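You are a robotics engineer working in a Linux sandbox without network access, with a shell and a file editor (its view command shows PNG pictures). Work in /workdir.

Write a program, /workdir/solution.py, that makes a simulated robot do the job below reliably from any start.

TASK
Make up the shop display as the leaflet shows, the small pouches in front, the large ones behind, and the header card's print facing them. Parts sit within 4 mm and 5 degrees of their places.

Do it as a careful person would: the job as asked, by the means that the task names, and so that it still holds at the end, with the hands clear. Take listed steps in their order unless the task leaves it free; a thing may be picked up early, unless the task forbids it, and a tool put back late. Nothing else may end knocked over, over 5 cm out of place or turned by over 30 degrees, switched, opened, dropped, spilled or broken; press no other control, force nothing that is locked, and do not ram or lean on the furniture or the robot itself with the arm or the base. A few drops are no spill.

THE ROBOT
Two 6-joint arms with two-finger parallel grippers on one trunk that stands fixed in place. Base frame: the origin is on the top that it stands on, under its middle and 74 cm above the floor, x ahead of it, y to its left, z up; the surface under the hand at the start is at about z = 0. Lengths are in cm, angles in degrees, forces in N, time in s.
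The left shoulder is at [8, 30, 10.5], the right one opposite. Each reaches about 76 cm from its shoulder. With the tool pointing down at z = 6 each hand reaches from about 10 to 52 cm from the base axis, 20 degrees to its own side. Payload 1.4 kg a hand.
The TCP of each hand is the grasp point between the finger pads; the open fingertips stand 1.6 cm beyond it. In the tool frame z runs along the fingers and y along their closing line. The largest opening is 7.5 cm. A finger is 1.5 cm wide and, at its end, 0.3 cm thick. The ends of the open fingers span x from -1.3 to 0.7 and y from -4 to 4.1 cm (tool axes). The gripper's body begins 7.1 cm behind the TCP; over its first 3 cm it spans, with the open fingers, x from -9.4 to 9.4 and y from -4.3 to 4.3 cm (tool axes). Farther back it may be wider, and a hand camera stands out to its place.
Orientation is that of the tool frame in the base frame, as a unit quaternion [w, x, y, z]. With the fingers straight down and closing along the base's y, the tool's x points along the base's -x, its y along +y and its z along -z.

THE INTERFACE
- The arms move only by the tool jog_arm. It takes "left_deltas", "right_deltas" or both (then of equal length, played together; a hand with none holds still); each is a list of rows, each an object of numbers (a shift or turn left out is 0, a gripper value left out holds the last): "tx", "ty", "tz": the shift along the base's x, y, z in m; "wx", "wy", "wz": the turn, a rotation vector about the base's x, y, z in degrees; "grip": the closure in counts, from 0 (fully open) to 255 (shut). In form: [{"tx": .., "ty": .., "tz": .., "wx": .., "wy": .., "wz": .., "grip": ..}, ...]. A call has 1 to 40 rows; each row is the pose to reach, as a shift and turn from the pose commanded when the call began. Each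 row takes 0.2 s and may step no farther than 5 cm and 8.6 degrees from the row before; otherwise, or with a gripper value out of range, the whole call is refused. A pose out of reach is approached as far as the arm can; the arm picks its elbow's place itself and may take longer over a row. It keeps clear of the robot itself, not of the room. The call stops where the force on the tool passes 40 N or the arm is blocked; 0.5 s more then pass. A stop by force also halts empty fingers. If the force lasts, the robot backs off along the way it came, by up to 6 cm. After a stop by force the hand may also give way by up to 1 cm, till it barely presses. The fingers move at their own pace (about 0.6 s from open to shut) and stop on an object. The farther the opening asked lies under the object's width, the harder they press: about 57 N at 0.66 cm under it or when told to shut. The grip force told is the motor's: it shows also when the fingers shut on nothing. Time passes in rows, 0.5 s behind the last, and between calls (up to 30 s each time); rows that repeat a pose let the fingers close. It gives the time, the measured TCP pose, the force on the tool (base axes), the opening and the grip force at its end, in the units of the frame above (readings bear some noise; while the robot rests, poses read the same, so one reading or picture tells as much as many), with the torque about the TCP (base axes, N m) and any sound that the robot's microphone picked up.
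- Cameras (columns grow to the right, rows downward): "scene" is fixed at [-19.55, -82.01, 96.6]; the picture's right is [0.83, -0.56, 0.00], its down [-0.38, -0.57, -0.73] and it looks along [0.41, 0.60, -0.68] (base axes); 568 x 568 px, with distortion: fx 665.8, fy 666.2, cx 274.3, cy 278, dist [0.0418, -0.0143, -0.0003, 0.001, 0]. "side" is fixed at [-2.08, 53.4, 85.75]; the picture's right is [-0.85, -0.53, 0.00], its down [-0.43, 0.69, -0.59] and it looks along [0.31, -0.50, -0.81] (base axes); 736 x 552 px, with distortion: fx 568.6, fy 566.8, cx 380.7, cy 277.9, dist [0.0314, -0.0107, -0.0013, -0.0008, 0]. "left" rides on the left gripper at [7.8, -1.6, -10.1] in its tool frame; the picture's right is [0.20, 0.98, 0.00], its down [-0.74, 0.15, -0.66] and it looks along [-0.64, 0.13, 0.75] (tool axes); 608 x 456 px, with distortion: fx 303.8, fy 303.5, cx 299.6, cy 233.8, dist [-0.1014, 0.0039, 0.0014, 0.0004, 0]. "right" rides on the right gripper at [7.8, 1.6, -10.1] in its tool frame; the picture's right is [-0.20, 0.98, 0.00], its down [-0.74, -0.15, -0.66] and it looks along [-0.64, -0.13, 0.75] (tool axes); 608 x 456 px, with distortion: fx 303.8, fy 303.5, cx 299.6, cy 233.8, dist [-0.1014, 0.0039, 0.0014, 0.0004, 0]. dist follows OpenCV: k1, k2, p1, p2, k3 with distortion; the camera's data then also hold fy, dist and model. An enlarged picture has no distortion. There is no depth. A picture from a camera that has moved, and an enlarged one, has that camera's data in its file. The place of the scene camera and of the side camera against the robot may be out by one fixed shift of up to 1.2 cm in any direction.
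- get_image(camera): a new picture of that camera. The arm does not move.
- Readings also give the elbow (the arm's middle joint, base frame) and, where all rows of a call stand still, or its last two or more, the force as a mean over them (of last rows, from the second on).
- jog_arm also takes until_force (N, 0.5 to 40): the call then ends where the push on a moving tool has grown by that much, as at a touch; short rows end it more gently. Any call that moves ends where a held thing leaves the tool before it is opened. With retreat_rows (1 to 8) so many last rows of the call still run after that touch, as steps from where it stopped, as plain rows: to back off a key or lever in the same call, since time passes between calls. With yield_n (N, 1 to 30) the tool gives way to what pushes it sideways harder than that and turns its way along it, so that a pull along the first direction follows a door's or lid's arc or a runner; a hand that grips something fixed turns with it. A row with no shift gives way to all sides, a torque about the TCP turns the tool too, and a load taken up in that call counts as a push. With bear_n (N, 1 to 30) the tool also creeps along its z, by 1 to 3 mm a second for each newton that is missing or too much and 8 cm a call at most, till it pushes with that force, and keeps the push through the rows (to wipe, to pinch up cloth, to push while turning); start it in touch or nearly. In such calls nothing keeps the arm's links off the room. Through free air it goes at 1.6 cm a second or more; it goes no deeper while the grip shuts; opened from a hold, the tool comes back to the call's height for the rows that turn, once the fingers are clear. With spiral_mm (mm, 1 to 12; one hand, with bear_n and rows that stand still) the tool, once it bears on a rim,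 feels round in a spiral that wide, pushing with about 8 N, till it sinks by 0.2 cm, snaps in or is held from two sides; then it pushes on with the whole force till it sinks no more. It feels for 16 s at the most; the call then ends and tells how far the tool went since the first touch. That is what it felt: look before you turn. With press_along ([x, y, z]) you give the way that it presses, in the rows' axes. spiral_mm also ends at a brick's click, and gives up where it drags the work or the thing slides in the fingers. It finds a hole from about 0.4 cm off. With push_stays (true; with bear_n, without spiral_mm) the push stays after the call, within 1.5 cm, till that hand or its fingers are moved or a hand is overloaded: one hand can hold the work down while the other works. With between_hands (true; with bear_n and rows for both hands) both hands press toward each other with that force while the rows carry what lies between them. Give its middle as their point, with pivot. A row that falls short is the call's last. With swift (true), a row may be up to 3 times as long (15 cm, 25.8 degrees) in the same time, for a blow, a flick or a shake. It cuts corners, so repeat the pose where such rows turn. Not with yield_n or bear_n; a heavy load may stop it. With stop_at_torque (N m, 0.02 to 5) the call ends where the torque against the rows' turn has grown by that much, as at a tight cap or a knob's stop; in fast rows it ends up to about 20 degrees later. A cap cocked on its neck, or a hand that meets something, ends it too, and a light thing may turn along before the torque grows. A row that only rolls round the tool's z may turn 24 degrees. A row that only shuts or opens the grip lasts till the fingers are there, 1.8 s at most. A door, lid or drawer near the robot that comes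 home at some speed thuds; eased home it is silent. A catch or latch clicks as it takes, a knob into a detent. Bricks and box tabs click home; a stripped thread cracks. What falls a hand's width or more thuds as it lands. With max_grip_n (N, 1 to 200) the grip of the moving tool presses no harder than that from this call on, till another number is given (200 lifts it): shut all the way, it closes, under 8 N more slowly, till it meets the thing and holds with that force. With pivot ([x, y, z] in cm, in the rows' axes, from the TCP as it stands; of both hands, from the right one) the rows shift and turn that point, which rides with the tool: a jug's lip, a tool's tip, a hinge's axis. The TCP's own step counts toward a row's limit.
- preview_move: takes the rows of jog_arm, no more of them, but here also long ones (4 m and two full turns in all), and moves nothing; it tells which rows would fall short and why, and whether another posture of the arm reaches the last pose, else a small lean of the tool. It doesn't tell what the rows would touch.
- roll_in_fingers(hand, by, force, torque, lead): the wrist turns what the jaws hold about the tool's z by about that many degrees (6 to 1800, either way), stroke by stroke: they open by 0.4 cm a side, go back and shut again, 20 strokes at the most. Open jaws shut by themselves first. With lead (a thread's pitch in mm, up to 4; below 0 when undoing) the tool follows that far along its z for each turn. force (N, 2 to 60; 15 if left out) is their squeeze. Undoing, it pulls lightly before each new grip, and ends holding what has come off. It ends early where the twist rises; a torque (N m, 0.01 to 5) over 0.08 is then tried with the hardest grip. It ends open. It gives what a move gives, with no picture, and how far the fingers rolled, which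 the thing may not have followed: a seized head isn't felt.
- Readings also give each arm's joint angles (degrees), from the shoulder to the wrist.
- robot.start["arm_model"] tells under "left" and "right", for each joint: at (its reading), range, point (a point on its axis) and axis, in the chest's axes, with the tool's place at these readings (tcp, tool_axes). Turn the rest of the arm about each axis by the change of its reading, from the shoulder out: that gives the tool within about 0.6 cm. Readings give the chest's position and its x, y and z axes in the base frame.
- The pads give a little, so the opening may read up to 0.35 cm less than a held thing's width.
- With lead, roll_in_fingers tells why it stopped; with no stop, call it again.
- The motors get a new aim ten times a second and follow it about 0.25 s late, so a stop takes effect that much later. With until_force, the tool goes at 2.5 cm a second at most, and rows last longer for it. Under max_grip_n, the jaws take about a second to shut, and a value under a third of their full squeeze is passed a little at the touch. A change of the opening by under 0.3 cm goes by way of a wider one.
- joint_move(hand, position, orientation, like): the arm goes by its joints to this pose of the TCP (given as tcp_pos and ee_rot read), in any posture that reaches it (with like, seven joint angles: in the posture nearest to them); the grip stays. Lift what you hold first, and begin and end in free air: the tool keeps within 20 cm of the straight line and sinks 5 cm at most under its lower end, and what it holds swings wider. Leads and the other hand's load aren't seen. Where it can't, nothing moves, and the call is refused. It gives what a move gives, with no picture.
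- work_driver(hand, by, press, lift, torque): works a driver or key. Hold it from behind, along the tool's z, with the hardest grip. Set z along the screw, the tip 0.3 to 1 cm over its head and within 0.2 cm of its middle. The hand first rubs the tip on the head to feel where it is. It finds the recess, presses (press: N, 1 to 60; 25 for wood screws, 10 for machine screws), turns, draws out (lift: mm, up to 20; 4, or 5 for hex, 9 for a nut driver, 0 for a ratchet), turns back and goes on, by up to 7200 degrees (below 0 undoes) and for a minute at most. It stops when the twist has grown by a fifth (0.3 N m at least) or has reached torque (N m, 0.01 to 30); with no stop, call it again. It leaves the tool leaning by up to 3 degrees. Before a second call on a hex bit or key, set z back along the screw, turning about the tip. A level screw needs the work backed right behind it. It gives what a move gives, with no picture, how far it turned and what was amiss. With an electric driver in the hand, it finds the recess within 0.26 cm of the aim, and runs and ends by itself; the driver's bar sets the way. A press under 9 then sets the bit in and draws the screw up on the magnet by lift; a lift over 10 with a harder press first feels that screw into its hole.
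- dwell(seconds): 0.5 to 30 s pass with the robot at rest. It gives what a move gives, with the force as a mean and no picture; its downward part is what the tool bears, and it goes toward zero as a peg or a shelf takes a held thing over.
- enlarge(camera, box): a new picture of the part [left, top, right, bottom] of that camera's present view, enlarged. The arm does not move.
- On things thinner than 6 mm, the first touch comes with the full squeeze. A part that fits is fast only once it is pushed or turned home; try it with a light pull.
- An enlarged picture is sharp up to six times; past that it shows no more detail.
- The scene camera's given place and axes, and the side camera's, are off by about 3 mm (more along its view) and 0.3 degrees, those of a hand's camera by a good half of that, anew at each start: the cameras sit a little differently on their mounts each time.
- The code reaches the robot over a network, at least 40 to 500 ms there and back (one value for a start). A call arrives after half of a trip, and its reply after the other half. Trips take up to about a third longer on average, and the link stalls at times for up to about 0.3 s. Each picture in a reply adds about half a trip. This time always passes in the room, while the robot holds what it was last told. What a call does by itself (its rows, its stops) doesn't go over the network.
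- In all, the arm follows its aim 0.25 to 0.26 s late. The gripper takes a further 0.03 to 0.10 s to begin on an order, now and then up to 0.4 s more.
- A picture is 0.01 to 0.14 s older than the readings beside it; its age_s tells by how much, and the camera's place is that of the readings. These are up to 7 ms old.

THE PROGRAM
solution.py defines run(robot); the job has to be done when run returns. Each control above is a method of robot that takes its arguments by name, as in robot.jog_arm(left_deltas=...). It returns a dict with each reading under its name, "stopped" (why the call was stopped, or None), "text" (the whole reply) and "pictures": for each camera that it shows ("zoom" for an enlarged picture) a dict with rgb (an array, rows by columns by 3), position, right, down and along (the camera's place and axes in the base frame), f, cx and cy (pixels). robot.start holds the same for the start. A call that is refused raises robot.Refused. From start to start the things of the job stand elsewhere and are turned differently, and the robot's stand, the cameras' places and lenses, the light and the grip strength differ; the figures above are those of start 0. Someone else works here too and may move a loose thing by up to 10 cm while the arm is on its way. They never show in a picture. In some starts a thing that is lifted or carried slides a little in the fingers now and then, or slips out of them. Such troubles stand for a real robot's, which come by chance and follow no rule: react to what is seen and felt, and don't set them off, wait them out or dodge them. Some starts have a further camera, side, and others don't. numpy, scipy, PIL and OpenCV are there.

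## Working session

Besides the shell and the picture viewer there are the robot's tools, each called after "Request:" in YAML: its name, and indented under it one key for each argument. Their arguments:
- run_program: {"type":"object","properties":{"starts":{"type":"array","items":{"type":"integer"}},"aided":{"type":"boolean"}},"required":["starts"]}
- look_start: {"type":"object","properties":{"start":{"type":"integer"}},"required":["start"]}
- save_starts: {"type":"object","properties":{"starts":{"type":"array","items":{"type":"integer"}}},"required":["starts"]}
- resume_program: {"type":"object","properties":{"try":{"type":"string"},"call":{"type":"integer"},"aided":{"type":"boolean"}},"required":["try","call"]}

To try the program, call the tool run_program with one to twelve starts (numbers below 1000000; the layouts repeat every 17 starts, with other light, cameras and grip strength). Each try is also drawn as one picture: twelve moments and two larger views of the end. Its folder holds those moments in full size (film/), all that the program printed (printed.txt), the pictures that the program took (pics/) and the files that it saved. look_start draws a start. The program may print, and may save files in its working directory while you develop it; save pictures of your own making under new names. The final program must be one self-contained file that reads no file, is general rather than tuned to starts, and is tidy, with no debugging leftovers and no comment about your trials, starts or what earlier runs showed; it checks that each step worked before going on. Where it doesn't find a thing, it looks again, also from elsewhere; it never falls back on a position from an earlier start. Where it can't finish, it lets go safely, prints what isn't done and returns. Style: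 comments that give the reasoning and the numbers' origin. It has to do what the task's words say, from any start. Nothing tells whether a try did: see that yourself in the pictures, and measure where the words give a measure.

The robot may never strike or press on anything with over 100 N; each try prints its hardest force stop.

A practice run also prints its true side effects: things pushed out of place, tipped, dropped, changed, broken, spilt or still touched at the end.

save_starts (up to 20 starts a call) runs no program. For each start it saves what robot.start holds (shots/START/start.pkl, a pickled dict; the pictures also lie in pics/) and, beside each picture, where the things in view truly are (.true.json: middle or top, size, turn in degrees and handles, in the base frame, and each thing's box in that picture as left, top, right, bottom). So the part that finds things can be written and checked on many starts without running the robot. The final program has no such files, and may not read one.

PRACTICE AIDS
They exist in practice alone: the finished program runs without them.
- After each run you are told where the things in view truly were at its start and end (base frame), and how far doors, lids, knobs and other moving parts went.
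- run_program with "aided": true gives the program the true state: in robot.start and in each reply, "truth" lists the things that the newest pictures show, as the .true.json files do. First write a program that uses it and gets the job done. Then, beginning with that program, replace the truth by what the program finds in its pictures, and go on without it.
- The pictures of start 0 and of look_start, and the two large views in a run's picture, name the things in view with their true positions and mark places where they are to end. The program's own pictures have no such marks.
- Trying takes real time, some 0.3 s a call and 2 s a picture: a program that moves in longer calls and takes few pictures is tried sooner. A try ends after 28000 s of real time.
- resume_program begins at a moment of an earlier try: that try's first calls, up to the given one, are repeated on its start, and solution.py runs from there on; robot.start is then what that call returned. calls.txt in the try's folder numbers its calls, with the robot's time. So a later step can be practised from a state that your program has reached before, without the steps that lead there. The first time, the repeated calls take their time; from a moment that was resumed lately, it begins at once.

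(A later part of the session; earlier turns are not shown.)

```bash
cd /workdir && cat src/e_plan.py src/f_arm.py
```

```text
# ------------------------------------------------------------------------ keeping clear

def chain(link, a, b, radius, count):
    return [(link, *p, radius) for p in np.linspace(a, b, count)]


# The arm as spheres (link, x, y, z, radius), sized from pictures of it; link 6 is the tool.
ARM_SPHERES = np.array(
    chain(1, (0, 0, 8), (0, 0, 22), 3.8, 5)
    + chain(2, (0, -2, 0), (0, 2, 0), 3.8, 2) + chain(2, (5, -2, 6), (5, 2, 6), 3.5, 2)
    + chain(2, (9, 0, 6), (24.5, 0, 6), 3.6, 5)
    + chain(3, (4, 0, 4), (7.4, 0, 0), 3.2, 2)
    + [(3, 7.4 + 1.6 * np.cos(a), 1.6 * np.sin(a), z, 1.6) for a in np.arange(6) * np.pi / 3 for z in (5.5, 8.2)]
    + chain(6, (-4.4, 0, -11.5), (-4.4, 0, -16.6), 3.1, 3)
    + [(6, x, y, z, 1.1) for x in np.linspace(-8.5, -0.4, 6) for y in (-3.2, 3.2) for z in (-7.9, -9.3)]
    + [(6, x, y, -8.6, 1.4) for x in (-8.3, -0.6) for y in (-1.1, 1.1)])
# One finger, measured from its pad's face: wedge-shaped, straight on the camera's side.
FINGER_SPHERES = np.array(
    [(0.35, 0.1, 1.3, 0.3), (-0.35, 0.1, 1.3, 0.3), (0.3, 0.2, 0.3, 0.35), (-0.9, 0.2, 0.3, 0.35), (0.2, 0.25, -1.0, 0.45),
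     (-2.0, 0.25, -1.0, 0.45), (0.1, 0.5, -2.5, 0.65), (-3.2, 0.5, -2.5, 0.65), (-1.5, 0.5, -2.5, 0.65),
     (-0.1, 0.8, -4.2, 0.9), (-4.6, 0.8, -4.2, 0.9), (-2.3, 0.8, -4.2, 0.9),
     (-0.5, 1.3, -6.2, 1.3), (-3.2, 1.3, -6.2, 1.3), (-6.0, 1.3, -6.2, 1.3), (-8.7, 1.3, -6.9, 1.3)])
FULL_OPENING = 7.5


def spheres_of(hand, opening=FULL_OPENING, load=()):
    """All spheres of an arm; load holds (x, y, z, radius) rows in the tool frame."""
    side = -1 if hand == "left" else 1
    camera = chain(6, (0.5, 0.6 * side, -11.5), (6, 1.4 * side, -11.3), 0.9, 4) + [(6, 8.5, 1.8 * side, -11.2, 1.9)]
    fingers = [(6, x, s * (y + opening / 2), z, r) for x, y, z, r in FINGER_SPHERES for s in (-1, 1)]
    return np.vstack([ARM_SPHERES, camera, fingers] + [(6, *row) for row in load])


@cache
def spheres_in(solid):
    """Rows of (x, y, z, radius) that stand for a carried pouch or card."""
    if isinstance(solid, Round):
        return np.array([(0, 0, z, POUCH_RADIUS) for z in np.linspace(1.5, solid.high[2] - 2, 4)])
    xs, zs = (np.linspace(solid.low[i] + 0.3, solid.high[i] - 0.3, int((solid.high - solid.low)[i] / 2) + 2) for i in (0, 2))
    return np.array([(x, 0, z, 0.4) for i, x in enumerate(xs) for j, z in enumerate(zs)
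                     if x in xs[[0, -1]] or z in zs[[0, -1]] or i % 2 + j % 2 == 0])


def place_spheres(frames, spheres):
    frames = frames[..., spheres[:, 0].astype(int), :3, :]
    return (frames[..., :3] @ spheres[:, 1:4, None])[..., 0] + frames[..., 3]


class Obstacles:
    """The table, boxes (pose, low corner, high corner) and rods (end, end, radius). Where things
    may stand that aren't known yet, the hand has to stay over the height floor."""

    def __init__(self, boxes, rods, floor=0.0):
        frames = np.array([inv(T @ shift(*np.add(low, high) / 2)) for T, low, high in boxes])
        self.axes = frames[:, :3, :3].transpose(2, 1, 0).reshape(3, -1).astype(np.float32)
        self.origin = frames[:, :3, 3].T.ravel().astype(np.float32)
        self.half = np.array([np.subtract(high, low) / 2 for _, low, high in boxes], np.float32).T
        self.start = np.array([rod[0] for rod in rods], np.float32)
        along = np.array([rod[1] for rod in rods], np.float32) - self.start
        self.length, self.along = norm(along), unit(along)
        self.radius, self.floor = np.array([rod[2] for rod in rods], np.float32), floor

    def distance(self, points):
        P = points.reshape(-1, 3).astype(np.float32)
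        out = np.abs(P @ self.axes + self.origin).reshape(len(P), 3, -1) - self.half
        boxes = np.sqrt((np.maximum(out, 0) ** 2).sum(1)) + np.minimum(out.max(1), 0)
        t = P @ self.along.T - (self.start * self.along).sum(1)
        u = np.clip(t, 0, self.length)
        square = (P * P).sum(1)[:, None] - 2 * P @ self.start.T + (self.start ** 2).sum(1) - 2 * t * u + u * u
        rods = np.sqrt(np.maximum(square, 0)) - self.radius
        return np.minimum(P[:, 2], np.minimum(boxes.min(1), rods.min(1))).reshape(points.shape[:-1])


class Planner:
    """Ways through joint space that keep one arm, with its load, clear of the obstacles."""

    def __init__(self, arm, spheres, obstacles):
        self.arm, self.spheres, self.obstacles = arm, spheres, obstacles
        self.outer = spheres[:, 0] >= 3

    def gaps(self, q):
        """Each sphere's place, and its distances from the obstacles, the floor and its own arm. The robot
        goes by its readings in keeping off itself, and wants 1.3 cm more than it needs at the shoulder."""
        P = place_spheres(links(self.arm.base, q), self.spheres)
        frames, foot = links(self.arm.nominal, q - self.arm.errors[:6]), self.arm.nominal[:3, 3]
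        read, own = place_spheres(frames, self.spheres), np.inf
        shoulder, elbow = frames[..., 1, None, :3, 3], frames[..., 2, None, :3, 3]
        for a, b, radius in ((0 * UP, 7 * UP, 5.7), (foot * (1, 1, 0), foot, 5.0),
                             (shoulder, 0.75 * shoulder + 0.25 * elbow, 5.1), (shoulder, elbow, 3.8)):
            u = np.clip(((read - a) * (b - a)).sum(-1) / ((b - a) ** 2).sum(-1), 0, 1)
            own = np.minimum(own, norm(read - a - u[..., None] * (b - a)) - radius - self.arm.shyness)
        outer = np.where(self.outer, [P[..., 2] - self.obstacles.floor, own], np.inf)
        return P, np.stack([self.obstacles.distance(P), *outer], -2) - self.spheres[:, 4]

    def clearance(self, q):
        return self.gaps(q)[1].min((-2, -1))

    def way(self, start, goal, margin):
        """Corner angles from start to goal, or None. The margin holds but for the ends, where a sphere
        that is nearer than that has to gain room as it moves away."""
        ends = [self.gaps(q) for q in (start, goal)]

        def clear(q):
            (P, gaps), need = self.gaps(q), margin
            for there, gap in ends:
                away = norm(P - there)[:, None]
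                need = np.minimum(need, gap - 0.15 + 0.08 * away + 0.015 * away ** 2)
            return (gaps >= need).all() and usual_posture(q).all()

        def free(a, b):
            # The weights are each joint's longest lever, so nothing moves over 1.2 cm a step.
            q = np.linspace(a, b, int(norm((b - a) * (55, 55, 42, 32, 28, 16)) / 1.2) + 2)
            return clear(q[4::9] if len(q) > 4 else q) and clear(q)

        if free(start, goal):
            return [start, goal]
        trees = [[[start]], [[goal]]]
        for attempt in range(2000):
            grown, other = trees[attempt % 2], trees[1 - attempt % 2]
            route = grown[RNG.integers(len(grown)) if attempt > 40 else 0]
            # Most ways round lead over things, so new corners lean toward a raised arm.
            step = RNG.normal(size=6) * (0.3, 0.2, 0.2, 0.3, 0.3, 0.5) + (0, -0.25, 0, -0.1, 0, 0)
            q = np.clip(route[-1] + step * RNG.uniform(0.3, 1.15) ** 2, *(self.arm.limits + (4 * DEG, -4 * DEG)).T)
            if not free(route[-1], q):
                continue
            grown.append(route + [q])
            for rest in sorted(other, key=lambda r: norm(r[-1] - q))[:3]:
                if free(q, rest[-1]):
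                    corners = (grown[-1] + rest[::-1])[::1 if attempt % 2 == 0 else -1]
                    short, i = [start], 0
                    while i < len(corners) - 1:
                        i = next(j for j in range(len(corners) - 1, i, -1)
                                 if j == i + 1 or free(corners[i], corners[j]))
                        short.append(corners[i])
                    return short
        return None


def usual_posture(q):
    """Rows give tool poses, and the robot finds the same angles for them only away from the
    stretched elbow and with the wrist ahead of the arm's foot."""
    slope = q[..., 1] + q[..., 2]
    ahead = (SHOULDER + UPPER_ARM * np.sin(q[..., 1]) + FOREARM[0] * np.cos(slope) + FOREARM[1] * np.sin(slope)
             + WRIST * np.cos(slope + q[..., 3]))
    return (ahead > 5) & (q[..., 2] > -66 * DEG)
# ------------------------------------------------------------------------------- the arms

class Arm:
    """An arm with its gripper and camera. Its readings are out by degrees, so it keeps a model of
    their errors; angles q, the tool's pose and all goals are the true ones by that model."""

    # Spread of the errors: the joints' zeros, the twist of the arm's foot, that of the camera's mount.
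    ERRORS = np.r_[np.array([1.2, 1.2, 1.2, 3.5, 2.5, 2.5]) * DEG, 1.8, 1.0, 0.7, np.array([0.5, 1.2, 0.3]) * DEG,
                   [0.25] * 3, [0.2 * DEG] * 3]
    # What the model leaves over: the gears' play and the links' sag.
    REST = spread(0.08, 0.2)

    def __init__(self, robot, hand):
        self.robot, self.hand, self.nominal = robot, hand, ARM_BASE[hand]
        self.note(robot.start)
        self.home, self.command = self.reading, forward(self.nominal, self.reading)
        self.lens = View(robot.start["pictures"][hand])
        self.mount = inv(self.command) @ self.lens.T
        self.lens.cover_gripper(self.command, FULL_OPENING)
        self.lead, self.wanted, self.shyness = np.zeros(6), self.reading, 0.0
        self.sightings, self.calibrated = [], False
        self.calibrate()

    def note(self, reply):
        R = Rotation.from_quat(np.roll(reply[f"{self.hand}_ee_rot"], -1)).as_matrix()
        self.reply, self.opening = reply, reply[f"{self.hand}_opening"]
        self.reading = inverse(self.nominal, pose(R, reply[f"{self.hand}_tcp_pos"]))

    @property
    def q(self):
        return self.reading + self.errors[:6]

    @property
    def aim(self):
        return self.wanted + self.errors[:6]

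    @property
    def pose(self):
        return forward(self.base, self.q)

    def angles(self, T):
        return inverse(self.base, T)

    def room(self, q):
        """Angle left to the nearest joint limit; negative if beyond one or out of reach. The
        elbow's last degrees add little reach, so they count for less."""
        room = np.minimum(q - self.limits[:, 0], self.limits[:, 1] - q).min(-1)
        return np.where(usual_posture(q), np.minimum(room, 0.3 * (q[..., 2] + 62 * DEG)), -1.0)

    # The model of its errors

    def camera(self, reading, errors=None):
        errors = self.errors if errors is None else errors
        base = twist(errors[6:12], self.nominal[:3, 3]) @ self.nominal
        return forward(base, reading + errors[:6]) @ self.mount @ twist(errors[12:], np.zeros(3))

    def sensitivity(self, reading):
        """The camera's twist for one standard deviation of each error."""
        T = self.camera(reading)
        return np.stack([difference(T, self.camera(reading, self.errors + step)) for step in np.diag(self.ERRORS / 100)], 1) * 100

    def calibrate(self):
        """Fit the errors to the sightings (reading, camera pose, information). Besides, the tool
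        is within about a centimetre of its reading in the starting posture."""
        self.errors = np.zeros(len(self.ERRORS))
        for step in range(8):
            J, T = self.sensitivity(self.home), self.camera(self.home)
            lever = (T @ inv(self.mount) - T)[:3, 3]
            J = J[:3] + np.cross(J[3:].T, lever).T
            miss = forward(self.nominal, self.home)[:3, 3] - T[:3, 3] - lever
            A, b = np.eye(len(self.ERRORS)) + J.T @ J, J.T @ miss - self.errors / self.ERRORS
            for reading, T, information in self.sightings:
                J, miss = self.sensitivity(reading), difference(self.camera(reading), T)
                W = np.linalg.solve(np.eye(6) + information @ self.REST, information)
                if step > 2:
                    W = W / (1 + miss @ W @ miss / 8)
                A, b = A + J.T @ W @ J, b + J.T @ W @ miss
            self.errors = self.errors + np.linalg.solve(A, b) * self.ERRORS
        self.doubt = np.linalg.inv(A)
        self.base = twist(self.errors[6:12], self.nominal[:3, 3]) @ self.nominal
        # The robot keeps its readings within their ranges; the hard stops lie 2 degrees past those.
        self.limits = LIMITS + np.clip(self.errors[:6, None], (-2 * DEG, -np.inf), (np.inf, 2 * DEG))

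    # Looking

    def look(self):
        picture = self.robot.get_image(camera=self.hand)["pictures"][self.hand]
        self.reading = inverse(self.nominal, picture_pose(picture) @ inv(self.mount))
        view = View(picture, self.camera(self.reading))
        view.cover_gripper(self.pose, self.opening, 0.2 if self.sightings else 0.4)
        return view

    def preview(self, q):
        """The camera as it would stand at these angles, for telling what it would show."""
        self.lens.T = self.camera(q - self.errors[:6])
        return self.lens

    def looking_at(self, target, nearest, farthest, count=1500):
        """Random reachable angles from which the camera has the target over the fingers."""
        offset = target - self.base[:3, 3]
        tools = pointing(np.arctan2(offset[1], offset[0]) + RNG.normal(size=count) * 50 * DEG,
                         RNG.uniform(-15, 85, count) * DEG, RNG.normal(size=count) * 15 * DEG)
        sight = unit(np.c_[RNG.uniform(-0.2, 0.2, count), RNG.uniform(-0.3, -0.05, count), np.ones(count)])
        local = apply(self.mount, sight * RNG.uniform(nearest, farthest, (count, 1)))
        tools[:, :3, 3] = target - np.einsum("ijk,ik->ij", tools[:, :3, :3], local)
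        q = self.angles(tools)
        return q[(self.room(q) > 8 * DEG) & (np.abs(q[:, 4]) < 60 * DEG)]

    # Moving

    def jog(self, poses, **extra):
        rows = [dict(zip(("tx", "ty", "tz", "wx", "wy", "wz"),
                         (difference(self.command, T) / np.repeat((100, DEG), 3)).tolist()), **extra) for T in poses]
        try:
            self.note(self.robot.jog_arm(**{f"{self.hand}_deltas": rows}))
        except self.robot.Refused as refusal:
            raise Trouble(f"a move was refused: {refusal}") from refusal
        self.command = poses[-1]
        stopped, short = self.reply["stopped"], "out of reach" in self.reply["text"]
        if stopped or short:
            self.shyness += 0.5 * ("would meet" in self.reply["text"])
            self.resume()
            raise Surprise(f"the {self.hand} arm {stopped}") if stopped else Trouble(f"the {self.hand} arm fell short")

    def resume(self):
        """When a call ends early, the commanded pose isn't known; a move to where the tool is sets it."""
        self.command, self.lead, self.wanted = forward(self.nominal, self.reading), np.zeros(6), self.reading
        position, orientation, like = (list(self.reply[f"{self.hand}_{key}"]) for key in ("tcp_pos", "ee_rot", "joint angles"))
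        with suppress(self.robot.Refused):
            self.note(self.robot.joint_move(hand=self.hand, position=position, orientation=orientation, like=like))

    def follow(self, corners, pace=3.6):
        """Go through these angles, at most pace cm a row. The arm is a quarter second late, so
        each sharp corner is held for a row."""
        def commands(q):
            return forward(self.nominal, np.clip(q - self.errors[:6] + self.lead, *LIMITS.T))

        corners, poses = np.array(corners), []
        bends = np.r_[(unit(np.diff(corners[:-1], axis=0)) * unit(np.diff(corners[1:], axis=0))).sum(1) < 0.9, False]
        for a, b, bend in zip(corners, corners[1:], bends):
            fine = commands(np.linspace(a, b, 13))
            steps = np.array([difference(A, B) for A, B in zip(fine, fine[1:])])
            count = int(12 * max(norm(steps[:, :3]).max() / pace, norm(steps[:, 3:]).max() / (1.9 * pace * DEG))) + 1
            poses += [*commands(np.linspace(a, b, count + 1)[1:])] + [fine[-1]] * int(bend)
        poses[:1] = between(self.command, poses[0], 4.8, 8.3 * DEG)
        # In 22 rows the tool turns by less than half a turn, which a rotation vector can tell.
        for first in range(0, len(poses), 22):
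            self.jog(poses[first:first + 22])
        self.wanted = corners[-1] - self.errors[:6]

    def line(self, *goals, pace=1.0):
        """Straight from the last aim through the tool poses."""
        poses = [forward(self.base, self.aim)]
        for goal in goals:
            poses += between(poses[-1], goal, pace * 0.95, pace * 1.8 * DEG)
        q = self.angles(np.array(poses))
        if self.room(q).min() < -1.5 * DEG:
            raise Trouble(f"out of the {self.hand} arm's reach")
        self.follow(q, pace)

    def miss(self, points):
        """How far these points of the tool frame are from where the aim puts them; height matters less."""
        return norm((apply(self.pose, points) - apply(forward(self.base, self.aim), points)) * (1, 1, 0.6)).max()

    def settle(self, points, tolerance=0.08, tries=4):
        """Friction leaves each joint some tenths of a degree short, so add what is missing to the
        command till the points are there."""
        for _ in range(tries):
            if self.miss(points) < tolerance:
                break
            self.lead = np.clip(self.lead + self.aim - self.q, -1.2 * DEG, 1.2 * DEG)
            self.follow([self.aim] * 3)

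    def relax(self):
        """Command the pose that it is in, so that it stops pressing and won't jump."""
        self.lead = np.zeros(6)
        self.follow([self.q] * 2)

    def grip(self, opening):
        self.jog([self.command] * 3, grip=round(255 * (1 - opening / FULL_OPENING)))

    def column(self, T, height, pivot=(0, 0, 0)):
        """Angles for rising straight up from the tool pose T. Higher up the wrist can't point
        straight down, so the tool tilts outward, about the pivot (tool frame), as far as it must."""
        angles, tilt, centre = [self.angles(T)], 0.0, apply(T, pivot)
        axis = np.cross(unit((centre - self.base[:3, 3]) * (1, 1, 0)), UP)
        for z in np.linspace(0, height, int(height) + 2)[1:]:
            tilts = tilt + np.arange(0, 6, 0.5) * DEG
            q = self.angles(np.array([twist(np.r_[z * UP, axis * angle], centre) @ T for angle in tilts]))
            usable = np.flatnonzero(self.room(q) >= min(self.room(angles[0]), 4 * DEG))
            if not len(usable):
                break
            tilt = tilts[usable[0]]
            angles.append(q[usable[0]])
        return angles
```

```bash
cd /workdir && cat src/g_bench.py src/h_survey.py
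```

```text
# ------------------------------------------------------------------------- what is where

class Thing:
    """A solid, placed in the frame of what carries it: tray, rack, an arm, or None for the table.
    goal is its place in the tray, and origin the carrier and place that it was last taken from."""

    def __init__(self, name, solid, goal=None, carrier=None, local=None):
        self.name, self.solid, self.goal, self.carrier, self.local = name, solid, goal, carrier, local
        self.round, self.origin, self.dropped = isinstance(solid, Round), None, False
        self.failures = self.settings = 0

    @property
    def held(self):
        return isinstance(self.carrier, Arm)

    @property
    def placed(self):
        return isinstance(self.carrier, Thing) and self.carrier.solid is TRAY

    @property
    def known(self):
        return self.local is not None and (not isinstance(self.carrier, Thing) or self.carrier.known)

    @property
    def pose(self):
        return self.local if self.carrier is None else self.carrier.pose @ self.local

    @property
    def standing(self):
        """The pose to grip it in: the fingers set a card upright as they shut."""
        return self.pose if self.round else self.pose @ inv(self.local) @ upright(self.local)

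    def put(self, T, carrier=None):
        self.carrier, self.local = carrier, T if carrier is None else inv(carrier.pose) @ T

    def lose(self):
        """It isn't where it should be. A pouch is then searched for everywhere; a card is taken to be
        where it came from, unless it is seen to have dropped into its slot."""
        (self.carrier, self.local), self.dropped = (None, None) if self.round else self.origin, True

    def points(self, T=None):
        """A lattice over its bounding box."""
        lattice = list(itertools.product(*np.linspace(self.solid.low, self.solid.high, 3).T))
        return apply(self.pose if T is None else T, lattice)


def models(things):
    return [(thing.solid, thing.pose) for thing in things if thing.known]


def in_sight(view, points, others):
    """Which of the points the camera has in its picture, with none of the others before them."""
    return view.shows(points)[1] & in_front(others, view.eye, points)


def behind(eye, points, centres, radii):
    """Which of the points are hidden from the eye by spheres; there may be a stack of sets of those."""
    along = (centres - eye) @ unit(points - eye).T
    return ((norm(centres - eye)[..., None] ** 2 - along ** 2 < radii[:, None] ** 2) & (along < norm(points - eye))).any(-2)


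RIM = np.array([(x, y, TRAY_HEIGHT) for x in np.linspace(-13, 13, 5) for y in np.linspace(-10, 10, 5) if abs(x) > 12 or abs(y) > 9])
TRAY_BOXES = [((-TRAY_X, -TRAY_Y, 0), (TRAY_X, TRAY_Y, FLOOR)), ((-TRAY_X, -TRAY_Y, 0), (TRAY_X, WALL - TRAY_Y, TRAY_HEIGHT)),
              ((-TRAY_X, SLOT_Y - 0.5, 0), (TRAY_X, TRAY_Y, TRAY_HEIGHT)),
              ((-TRAY_X, -TRAY_Y, 0), (WALL - TRAY_X, TRAY_Y, TRAY_HEIGHT)), ((TRAY_X - WALL, -TRAY_Y, 0), (TRAY_X, TRAY_Y, TRAY_HEIGHT))]
RACK_BOXES = [((-7.4, -10.2, 0), (7.4, 10.2, RACK_FLOOR))] + [((x, -10, 0), (x + 2.1, 10, RACK_FLOOR + RACK_DEPTH)) for x in (-6.8, 4.7)]
# The leaflet stands with its foot near the back wall; the side wall is over 54 cm to its left.
WALL_BOXES = [((LEAFLET_FOOT + 1, -150, 0), (60, 150, 150)), ((-150, 54, 0), (60, 100, 150))]
TALLEST = {"pouch": 11.0, "card": 17.5}


class Bench:
    """The things and the arms: where they are, and the moves and looks that keep that known."""

    def __init__(self, robot):
        self.robot, self.arms = robot, [Arm(robot, hand) for hand in ARM_BASE]
        self.lenses = {name: View(picture) for name, picture in robot.start["pictures"].items() if name not in ARM_BASE}
        self.tray, self.rack, self.leaflet = Thing("tray", TRAY), Thing("rack", RACK), Thing("leaflet", LEAFLET)
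        goals = [shift(x, ROW_Y[1], FLOOR) @ turn(2, np.pi / 2) for x in CROSS_X] + [shift(0, y, FLOOR) for y in (*GUIDE_Y, SLOT_Y)]
        names = [f"short divider {n}" for n in (1, 2, 3)] + [f"long divider {n}" for n in (2, 1)] + ["header card"]
        self.cards = [Thing(name, solid, goal, self.rack, T) for name, goal, (solid, T) in zip(names, goals, RACKED)]
        self.pouches = [Thing(f"{size} {word} pouch", make_pouch(height, colour), shift(x, y, FLOOR))
                        for size, height, y in zip(("small", "medium", "large"), POUCH_HEIGHTS, ROW_Y)
                        for (colour, word), x in zip(COLOURS.items(), COLUMN_X)]
        self.header, self.things = self.cards[-1], [self.tray, self.rack, self.leaflet] + self.cards + self.pouches

    def other(self, arm):
        return self.arms[arm is self.arms[0]]

    def group(self, carrier):
        return [thing for thing in self.things if thing is carrier or thing.carrier is carrier]

    def but(self, things):
        return models(thing for thing in self.things if thing not in things)

    # Keeping clear

    def spheres(self, arm, opening=None):
        load = [(*apply(thing.local, row[:3]), row[3]) for thing in self.group(arm) for row in spheres_in(thing.solid)]
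        return spheres_of(arm.hand, arm.opening if opening is None else opening, load)

    def body(self, arm, q=None):
        """Centres and radii of the arm's spheres."""
        spheres = self.spheres(arm)
        return place_spheres(links(arm.base, arm.q if q is None else q), spheres), spheres[:, 4]

    def obstacles(self, arm, leave_out=(), postures=None, floor=0.0):
        """All that the arm could meet; the other arm as it stands, or in the given postures."""
        other, boxes = self.other(arm), []
        rods = MAST + [(other.base[:3, 3] * (1, 1, 0), other.base[:3, 3], 5.0)]
        for q in [other.q] if postures is None else postures:
            # The robot keeps its arms 2.5 cm apart of itself.
            rods += [(centre, centre, radius + 2.5 + arm.shyness) for centre, radius in zip(*self.body(other, q)) if radius > 0.8]
        for thing in self.things:
            if not thing.known or thing in leave_out or thing.carrier is arm:
                continue
            if thing.round:
                rods.append((*apply(thing.pose, [UP, UP * (thing.solid.high[2] - POUCH_RADIUS)]), POUCH_RADIUS))
            elif thing in (self.tray, self.rack):
                boxes += [(thing.pose, *box) for box in (TRAY_BOXES if thing is self.tray else RACK_BOXES)]
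            elif thing is self.leaflet:
                boxes.append((thing.pose @ turn(1, LEAFLET_LEAN), (-0.8, -LEAFLET_HALF - 0.5, 0), (1, LEAFLET_HALF + 0.5, LEAFLET_LENGTH + 0.5)))
                boxes.append((thing.pose, (7, -LEAFLET_HALF, 0), (LEAFLET_FOOT, LEAFLET_HALF, 10)))
                boxes += [(thing.pose, *box) for box in WALL_BOXES]
            else:
                boxes.append((thing.pose, thing.solid.low, thing.solid.high))
        # Behind the arms' feet nothing is in any picture.
        boxes.append((np.eye(4), (-60, -150, 0), (-25, 150, 150)))
        return Obstacles(boxes, rods, floor)

    def floor(self):
        """How high the hands must stay for the sake of things not found yet."""
        return max([TALLEST["pouch" if thing.round else "card"] for thing in self.cards + self.pouches if not thing.known] + [0])

    def planner(self, arm, floor=0.0, **choices):
        return Planner(arm, self.spheres(arm), self.obstacles(arm, floor=max(floor, self.floor()), **choices))

    def travel(self, arm, goals, margin=2.0, floor=0.0):
        """Go to the first of the goal angles to which there is a way."""
        planner = self.planner(arm, floor)
        for q, share in itertools.product(goals[:3], (1, 0.55)):
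            corners = planner.way(arm.q, q, margin * share)
            if corners:
                arm.lead = np.zeros(6)
                return arm.follow(corners)
        raise NoWay(f"no clear way for the {arm.hand} arm")

    def park(self, arm, points, weights=1.0, postures=()):
        """Raise the arm to where it hides least of the points from the fixed cameras, and is clear
        of the other arm in these postures too."""
        side = np.sign(arm.nominal[1, 3])
        q = np.array([(side * swing, *rest, 0, 0) for swing in range(-30, 76, 13)
                      for rest in ((-35, 35, 20), (-55, 30, 30), (-35, 0, 50), (-15, 0, 30))]) * DEG
        q = q[arm.room(q) > 0]
        clearance = self.planner(arm, TALLEST["card"], postures=[self.other(arm).q, *postures]).clearance(q)
        centres, radii = self.body(arm, q)
        cost = 2 * np.maximum(5 - clearance, 0) + 0.01 * norm(q - arm.q)
        for lens in self.lenses.values():
            cost += (behind(lens.eye, points, centres, radii + 1.5) * weights).mean(1)
        self.travel(arm, q[cost.argsort()], 3.0)

    # Looking

    def cover(self, view, own=None):
        for arm in self.arms:
            spheres = spheres_of(arm.hand, arm.opening)
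            spheres = spheres[spheres[:, 0] <= 2] if arm is own else spheres
            view.cover_spheres(place_spheres(links(arm.base, arm.q), spheres), spheres[:, 4] + (0.4 if arm.sightings else 1.2))
        for a, b, radius in MAST + [(arm.base[:3, 3] * (1, 1, 0), arm.base[:3, 3] + (1, 0, 6), 4.5) for arm in self.arms]:
            view.cover_spheres(np.linspace(a, b, 20), [radius] * 20)
        return view

    def look(self, arm):
        return self.cover(arm.look(), arm)

    def fixed_views(self, points=None):
        """New pictures of the fixed cameras; given points, enlargements from those that have them."""
        views = []
        for name, lens in self.lenses.items():
            if points is None:
                picture = self.robot.get_image(camera=name)["pictures"][name]
            elif lens.shows(points)[1].mean() > 0.6:
                pixels = lens.project(points)[0]
                box = np.clip([pixels.min(0) - 8, pixels.max(0) + 8], 0, (lens.width, lens.height))
                picture = self.robot.enlarge(camera=name, box=box.ravel().astype(int).tolist())["pictures"]["zoom"]
            else:
                continue
            views.append(self.cover(View(picture, lens.T)))
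            views[-1].lens = lens
        return views

    def register(self, view, covariance):
        """Put a picture's camera where the tray in it says that it is."""
        group = self.group(self.tray)
        fit = Fit([view], models(group), self.but(group), view.eye, covariance)
        if fit.firm:
            view.T = inv(fit.M) @ view.T
        return fit

    def register_near(self, view):
        """The same for a camera that is out by only some millimetres at the tray."""
        R = np.eye(6)
        R[:3, 3:] = np.cross(np.eye(3), view.eye - self.tray.pose[:3, 3]).T
        return self.register(view, R @ spread(0.5, 0.6) @ R.T)

    def follow_up(self, views, thing, covariance):
        """Fit a thing that stands on the table, with all in it, near where it was last seen; True if it
        is there. A jolt tips the header over in the rack, up to 5 degrees either way, so that is fitted apart."""
        def fitted(things, leeway, search=True):
            return Fit(views, models(things), self.but(things), things[0].pose[:3, 3], leeway, search)

        def leaning(degrees):
            self.header.local = upright(self.header.local) @ turn(0, degrees * DEG)
            fit = fitted([self.header], spread((0.3, 0.05, 0.05), (1.8, 0.1, 0.2), self.header.pose))
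            return fit.share, fit.M @ self.header.pose

        group, before, search = self.group(thing), (thing.local, self.header.local), True
        thing.put(flatten(thing.pose))
        if thing is self.rack is self.header.carrier:
            thing.put(fitted(group[:-1], covariance).M @ thing.pose)
            self.header.put(max(map(leaning, (-4.5, 0, 4.5)), key=lambda result: result[0])[1], thing)
            search = False
        fit = fitted(group, covariance, search)
        thing.put(fit.M @ thing.pose)
        if not fit.firm:
            thing.local, self.header.local = before
        return fit.firm

    def inspect(self, thing, views, doubt=1):
        """Measure how a thing stands in the tray; False if it plainly doesn't."""
        T, others = thing.pose, self.but([thing])
        if thing.round:
            T = self.tray.pose @ shift(*thing.local[:2, 3], FLOOR)
            leeways = ((0.25, 0.25, 0.03), (0.2, 0.2, 0)), (0.7, (8, 8, 0))
        else:
            leeways = ((0.12, 0.04, 0.05), (1.0, 0.1, 0.05)), ((0.2, 0.2, 0.8), (2, 2, 0.5))
        seated, loose = (Fit(views, [(thing.solid, T)], others, T[:3, 3], spread(*leeway, T) * doubt ** 2) for leeway in leeways)
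        fit = loose if loose.share > seated.share + 0.15 else seated
        if fit.good:
            thing.put(fit.M @ T, self.tray)
        return fit.good or doubt == 1 and (fit.expected <= 40 or fit.share >= 0.4)

    def viewpoints(self, arm, points, leave_out, reach=(22, 36), merit=None, postures=()):
        """Angles, in free air, from which the hand's camera sees the points, best first. The other arm
        is to be in the postures meanwhile, and in the last of them for the picture."""
        postures = [self.other(arm).q, *postures]
        q = np.vstack([arm.q, arm.looking_at(points.mean(0), *np.add(reach, max(self.floor() - TALLEST["pouch"], 0)))])
        q = q[self.planner(arm, TALLEST["pouch"], postures=postures).clearance(q) > (3 if arm.sightings else 5)][:120]
        others, scores = self.but(leave_out), []
        blockers = place_spheres(links(self.other(arm).base, postures[-1]), ARM_SPHERES), ARM_SPHERES[:, 4] + 1
        for angles in q:
            view = arm.preview(angles)
            seen = in_sight(view, points, others) & ~behind(view.eye, points, *blockers)
            scores.append(seen.mean() ** 2 * (merit(angles, view) if merit else 1) / (1 + 0.05 * norm(angles - arm.q)))
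        return q[np.argsort(scores)[::-1]]
# ----------------------------------------------------------------------- finding it all

TABLE_PLACES = {"tray": grid((12, 56), (-24, 42), 2), "rack": grid((10, 72), (-20, 66), 2),
                "leaflet": grid((36, 76), (-24, 50), 2.5), "pouch": grid((0, 68), (-52, 36), 1.2)}
WORK_AREA = grid((10, 60), (-40, 60), 5) + 3 * UP
# A pouch in clear view of one camera gains 60 to 125.
SEEN_POUCH = 35


class Surveyor(Bench):
    """Finds the things in the fixed cameras' pictures, and with the hands' where those don't do."""

    def get_ready(self):
        self.locate_leaflet([self.cover(View(self.robot.start["pictures"][name])) for name in self.lenses])
        # A hand may start right beside things, so it first goes straight up.
        for arm in self.arms:
            arm.follow(arm.column(arm.pose, 26 - arm.pose[2, 3]), 2.0)

    def survey(self):
        """Find everything that isn't in a hand."""
        # What the hands see from where they are tells why a thing wasn't found there.
        near = [] if any(thing.held for thing in self.things) else [self.look(arm) for arm in self.arms if arm.calibrated]
        views = self.overview()
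        self.locate_leaflet(views)
        self.locate_tray(views)
        self.locate_rack(views + near)
        self.locate_pouches(views + near)
        # What contradicts the models now is the room's or the light's doing, and no news later.
        self.news(views)
        for arm in self.arms:
            if not arm.calibrated:
                self.calibrate(arm)
        self.complete(views + near)
        self.locate_dropped()

    def news(self, views):
        """Raster cells that contradict the models and haven't done so before."""
        count = 0
        for view, odd in zip(views, Survey(views).contradictions(self.but(()))):
            count += (odd & ~view.lens.clutter).sum()
            view.lens.clutter |= cv2.dilate(odd.astype(np.uint8), np.ones((3, 3))) > 0
        return count

    def glance(self):
        """Has anything been moved? A pouch that has, by 4 cm, gives 20 to 400 cells."""
        if self.news(self.fixed_views()) > 18:
            raise Surprise("something has been moved")

    def overview(self, points=WORK_AREA, before=()):
        """Fixed pictures with the arms out of the way, most of all of what was hidden before."""
        weights = 0.15 ** sum(view.shows(points)[1] for view in before)
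        for arm in self.arms:
            self.park(arm, points, weights)
        return self.fixed_views()

    def locate_leaflet(self, views):
        _, T = find_leaflet(views, TABLE_PLACES["leaflet"], [])
        fitted, fit = best_fitting(views, [T], [(LEAFLET, np.eye(4))], [], spread((0.8, 0.8, 0.6), (0.4, 0.4, 1.5)))
        self.leaflet.put(fitted if fit.good else T)

    def locate_tray(self, views):
        """The tray fixes the frame of all else: the cameras are put where it shows them to be."""
        group, before = self.group(self.tray), [self.tray.pose] if self.arms[0].calibrated else []
        contents = [(TRAY, np.eye(4))] + [(thing.solid, thing.local) for thing in group[1:]]
        for _ in range(3):
            survey, others = Survey(views), self.but(group)
            T, _ = find_tray(survey, survey.layer(others), TABLE_PLACES["tray"], contents, others, before)
            zooms = self.fixed_views(self.tray.points(T)) or views
            # Once its front is known for sure, that is the side which faces the same way as before.
            ways = [way for way in (T, T @ turn(2, np.pi)) if all(way[:3, 1] @ old[:3, 1] >= 0 for old in before)]
            T, fit = best_fitting(zooms, ways, contents, others, spread(0.7, (0.4, 0.4, 1.5)))
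            if fit.firm and fit.expected > 300:
                break
            views += self.overview(before=views)
        if not fit.firm:
            raise Surprise("the tray can't be found")
        self.tray.put(T)
        for zoom in zooms:
            self.register(zoom, spread(1.0, 0.3))
            zoom.lens.T = zoom.T
        for view in views:
            view.T = view.lens.T

    def locate_rack(self, views):
        group, survey, before = self.group(self.rack), Survey(views), [self.rack.pose] if self.rack.known else []
        contents = [(RACK, np.eye(4))] + [(card.solid, card.local) for card in group[1:]]
        others = self.but(group)
        T, fit = find_rack(survey, survey.layer(others), TABLE_PLACES["rack"], contents, others, before)
        if fit.firm:
            return self.rack.put(T)
        close_ups = [view for view in views if view.lens is None] + self.fixed_views(self.rack.points(T))
        for T in before + [T]:
            self.rack.put(T)
            if any(self.follow_up([view], self.rack, ROUGH) for view in close_ups):
                return self.rack.put(flatten(self.rack.pose))
        # An empty rack is hard to make out, and too low to be in the way.
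        self.rack.local = None if group[1:] else before[0]

    def over_tray(self, points):
        return (np.abs(apply(inv(self.tray.pose), points)[..., :2]) < (TRAY_X, TRAY_Y)).all(-1)

    def locate_pouches(self, views):
        """Those that aren't known to be in the tray. One that shows too little is put down as not found."""
        loose, survey = [pouch for pouch in self.pouches if pouch.carrier is None], Survey(views)
        places = TABLE_PLACES["pouch"] + np.outer(self.over_tray(TABLE_PLACES["pouch"]), FLOOR * UP)
        found = find_pouches(survey, survey.layer(self.but(loose)), places, [pouch.solid for pouch in loose])
        for pouch, (gain, place) in zip(loose, found):
            pouch.local = shift(*place) if gain > SEEN_POUCH else None
        # After a drop, that pouch or one that it hit may lie on its side, on the table or across the dividers.
        for pouch, (gain, place) in zip(loose, found):
            if pouch.failures > 1 or any(thing.dropped for thing in self.things):
                lying = shift(-pouch.solid.high[2] / 2, 0, POUCH_RADIUS) @ turn(1, np.pi / 2)
                places = around(place * (1, 1, 0), 9, 1.5)
                places = np.vstack([places[~self.over_tray(places)], places[self.over_tray(places)] + TRAY_HEIGHT * UP])
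                better, T = survey.best_poses(skin_of([(pouch.solid, lying)], 1.3), places, yaws(0, 360, 15),
                                              survey.layer(self.but([pouch])), 3, 1.5)[0]
                if better > max(1.15 * gain, SEEN_POUCH):
                    pouch.local = T @ lying

    def locate_dropped(self):
        """What slips out over the tray may well come to stand in it."""
        for thing in self.cards + self.pouches:
            if thing.round:
                likely = thing.carrier is None and thing.known and slant(thing.pose) < DEG and self.over_tray(thing.pose[:3, 3])
            else:
                likely = thing.dropped and not thing.held
            if likely:
                before = thing.carrier, thing.local
                thing.put(thing.pose if thing.round else self.tray.pose @ thing.goal, self.tray)
                if not self.inspect(thing, self.fixed_views(thing.points()), 2):
                    thing.carrier, thing.local = before

    def complete(self, views):
        """Look with the hands for what is still missing, where the pictures so far showed least."""
        points = grid((4, 68), (-48, 64), 4) + 3 * UP
        points = points[self.obstacles(self.arms[0], postures=[]).distance(points) > 1]
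        tried = np.ones(len(points))
        for _ in range(6):
            # The pouches stand together, and the rack is to the left of the tray.
            if not self.rack.known:
                locate, near, far = self.locate_rack, [self.tray.pose[:3, 3] + (5, 30, 0)], 25
            elif not all(pouch.known for pouch in self.pouches):
                locate, near, far = self.locate_pouches, [thing.pose[:3, 3] for thing in [self.tray] + self.pouches if thing.known], 8
            else:
                return
            need = (tried * np.exp(-norm(points[:, None] - near).min(1) / far)
                    * 0.3 ** sum(in_sight(view, points, self.but(())) for view in views))
            patches = norm(points[:, None] - points) < 11
            patch = patches[(patches @ need).argmax()]
            tried[patch] *= 0.3
            arm = self.arms[int(points[patch, 1].mean() < 0)]
            self.travel(arm, self.viewpoints(arm, points[patch], (), (28, 42)), 3, TALLEST["pouch"])
            views.append(self.look(arm))
            locate(views)

    def calibrate(self, arm):
        """Learn the arm's errors from looks at the tray, each from where the model is least sure."""
        def gain(q, view):
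            J = arm.sensitivity(q - arm.errors[:6])
            return np.linalg.slogdet(np.eye(6) + np.linalg.solve(2 * arm.REST, J @ arm.doubt @ J.T))[1]

        arm.sightings, front, count = [], 0, 0
        arm.calibrate()
        for _ in range(14):
            goals = self.viewpoints(arm, apply(self.tray.pose, RIM), [self.tray], merit=gain)
            self.travel(arm, goals, 3 if arm.sightings else 4.5, TALLEST["pouch"])
            view = self.look(arm)
            J = arm.sensitivity(arm.reading)
            self.register(view, 2.5 * J @ arm.doubt @ J.T + 4 * arm.REST)
            fit = self.register(view, 9 * arm.REST)
            if fit.firm:
                # The first sighting needs a wide search and may be a degree out, so it is dropped later.
                arm.sightings, count = arm.sightings[count == 3:] + [(arm.reading, view.T, fit.information)], count + 1
                arm.calibrate()
                # From this near, the slot and the labels tell front from back beyond doubt.
                back = Fit([view], [(TRAY, self.tray.pose @ turn(2, np.pi))], self.but([self.tray]), view.eye, arm.REST, False)
                front += fit.share - back.share
            if len(arm.sightings) == 7:
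                if front < 0:
                    self.tray.put(self.tray.pose @ turn(2, np.pi))
                self.park(arm, WORK_AREA)
                self.glance()
                arm.calibrated = True
                return
        raise Surprise(f"the {arm.hand} hand's camera doesn't find the tray")
```

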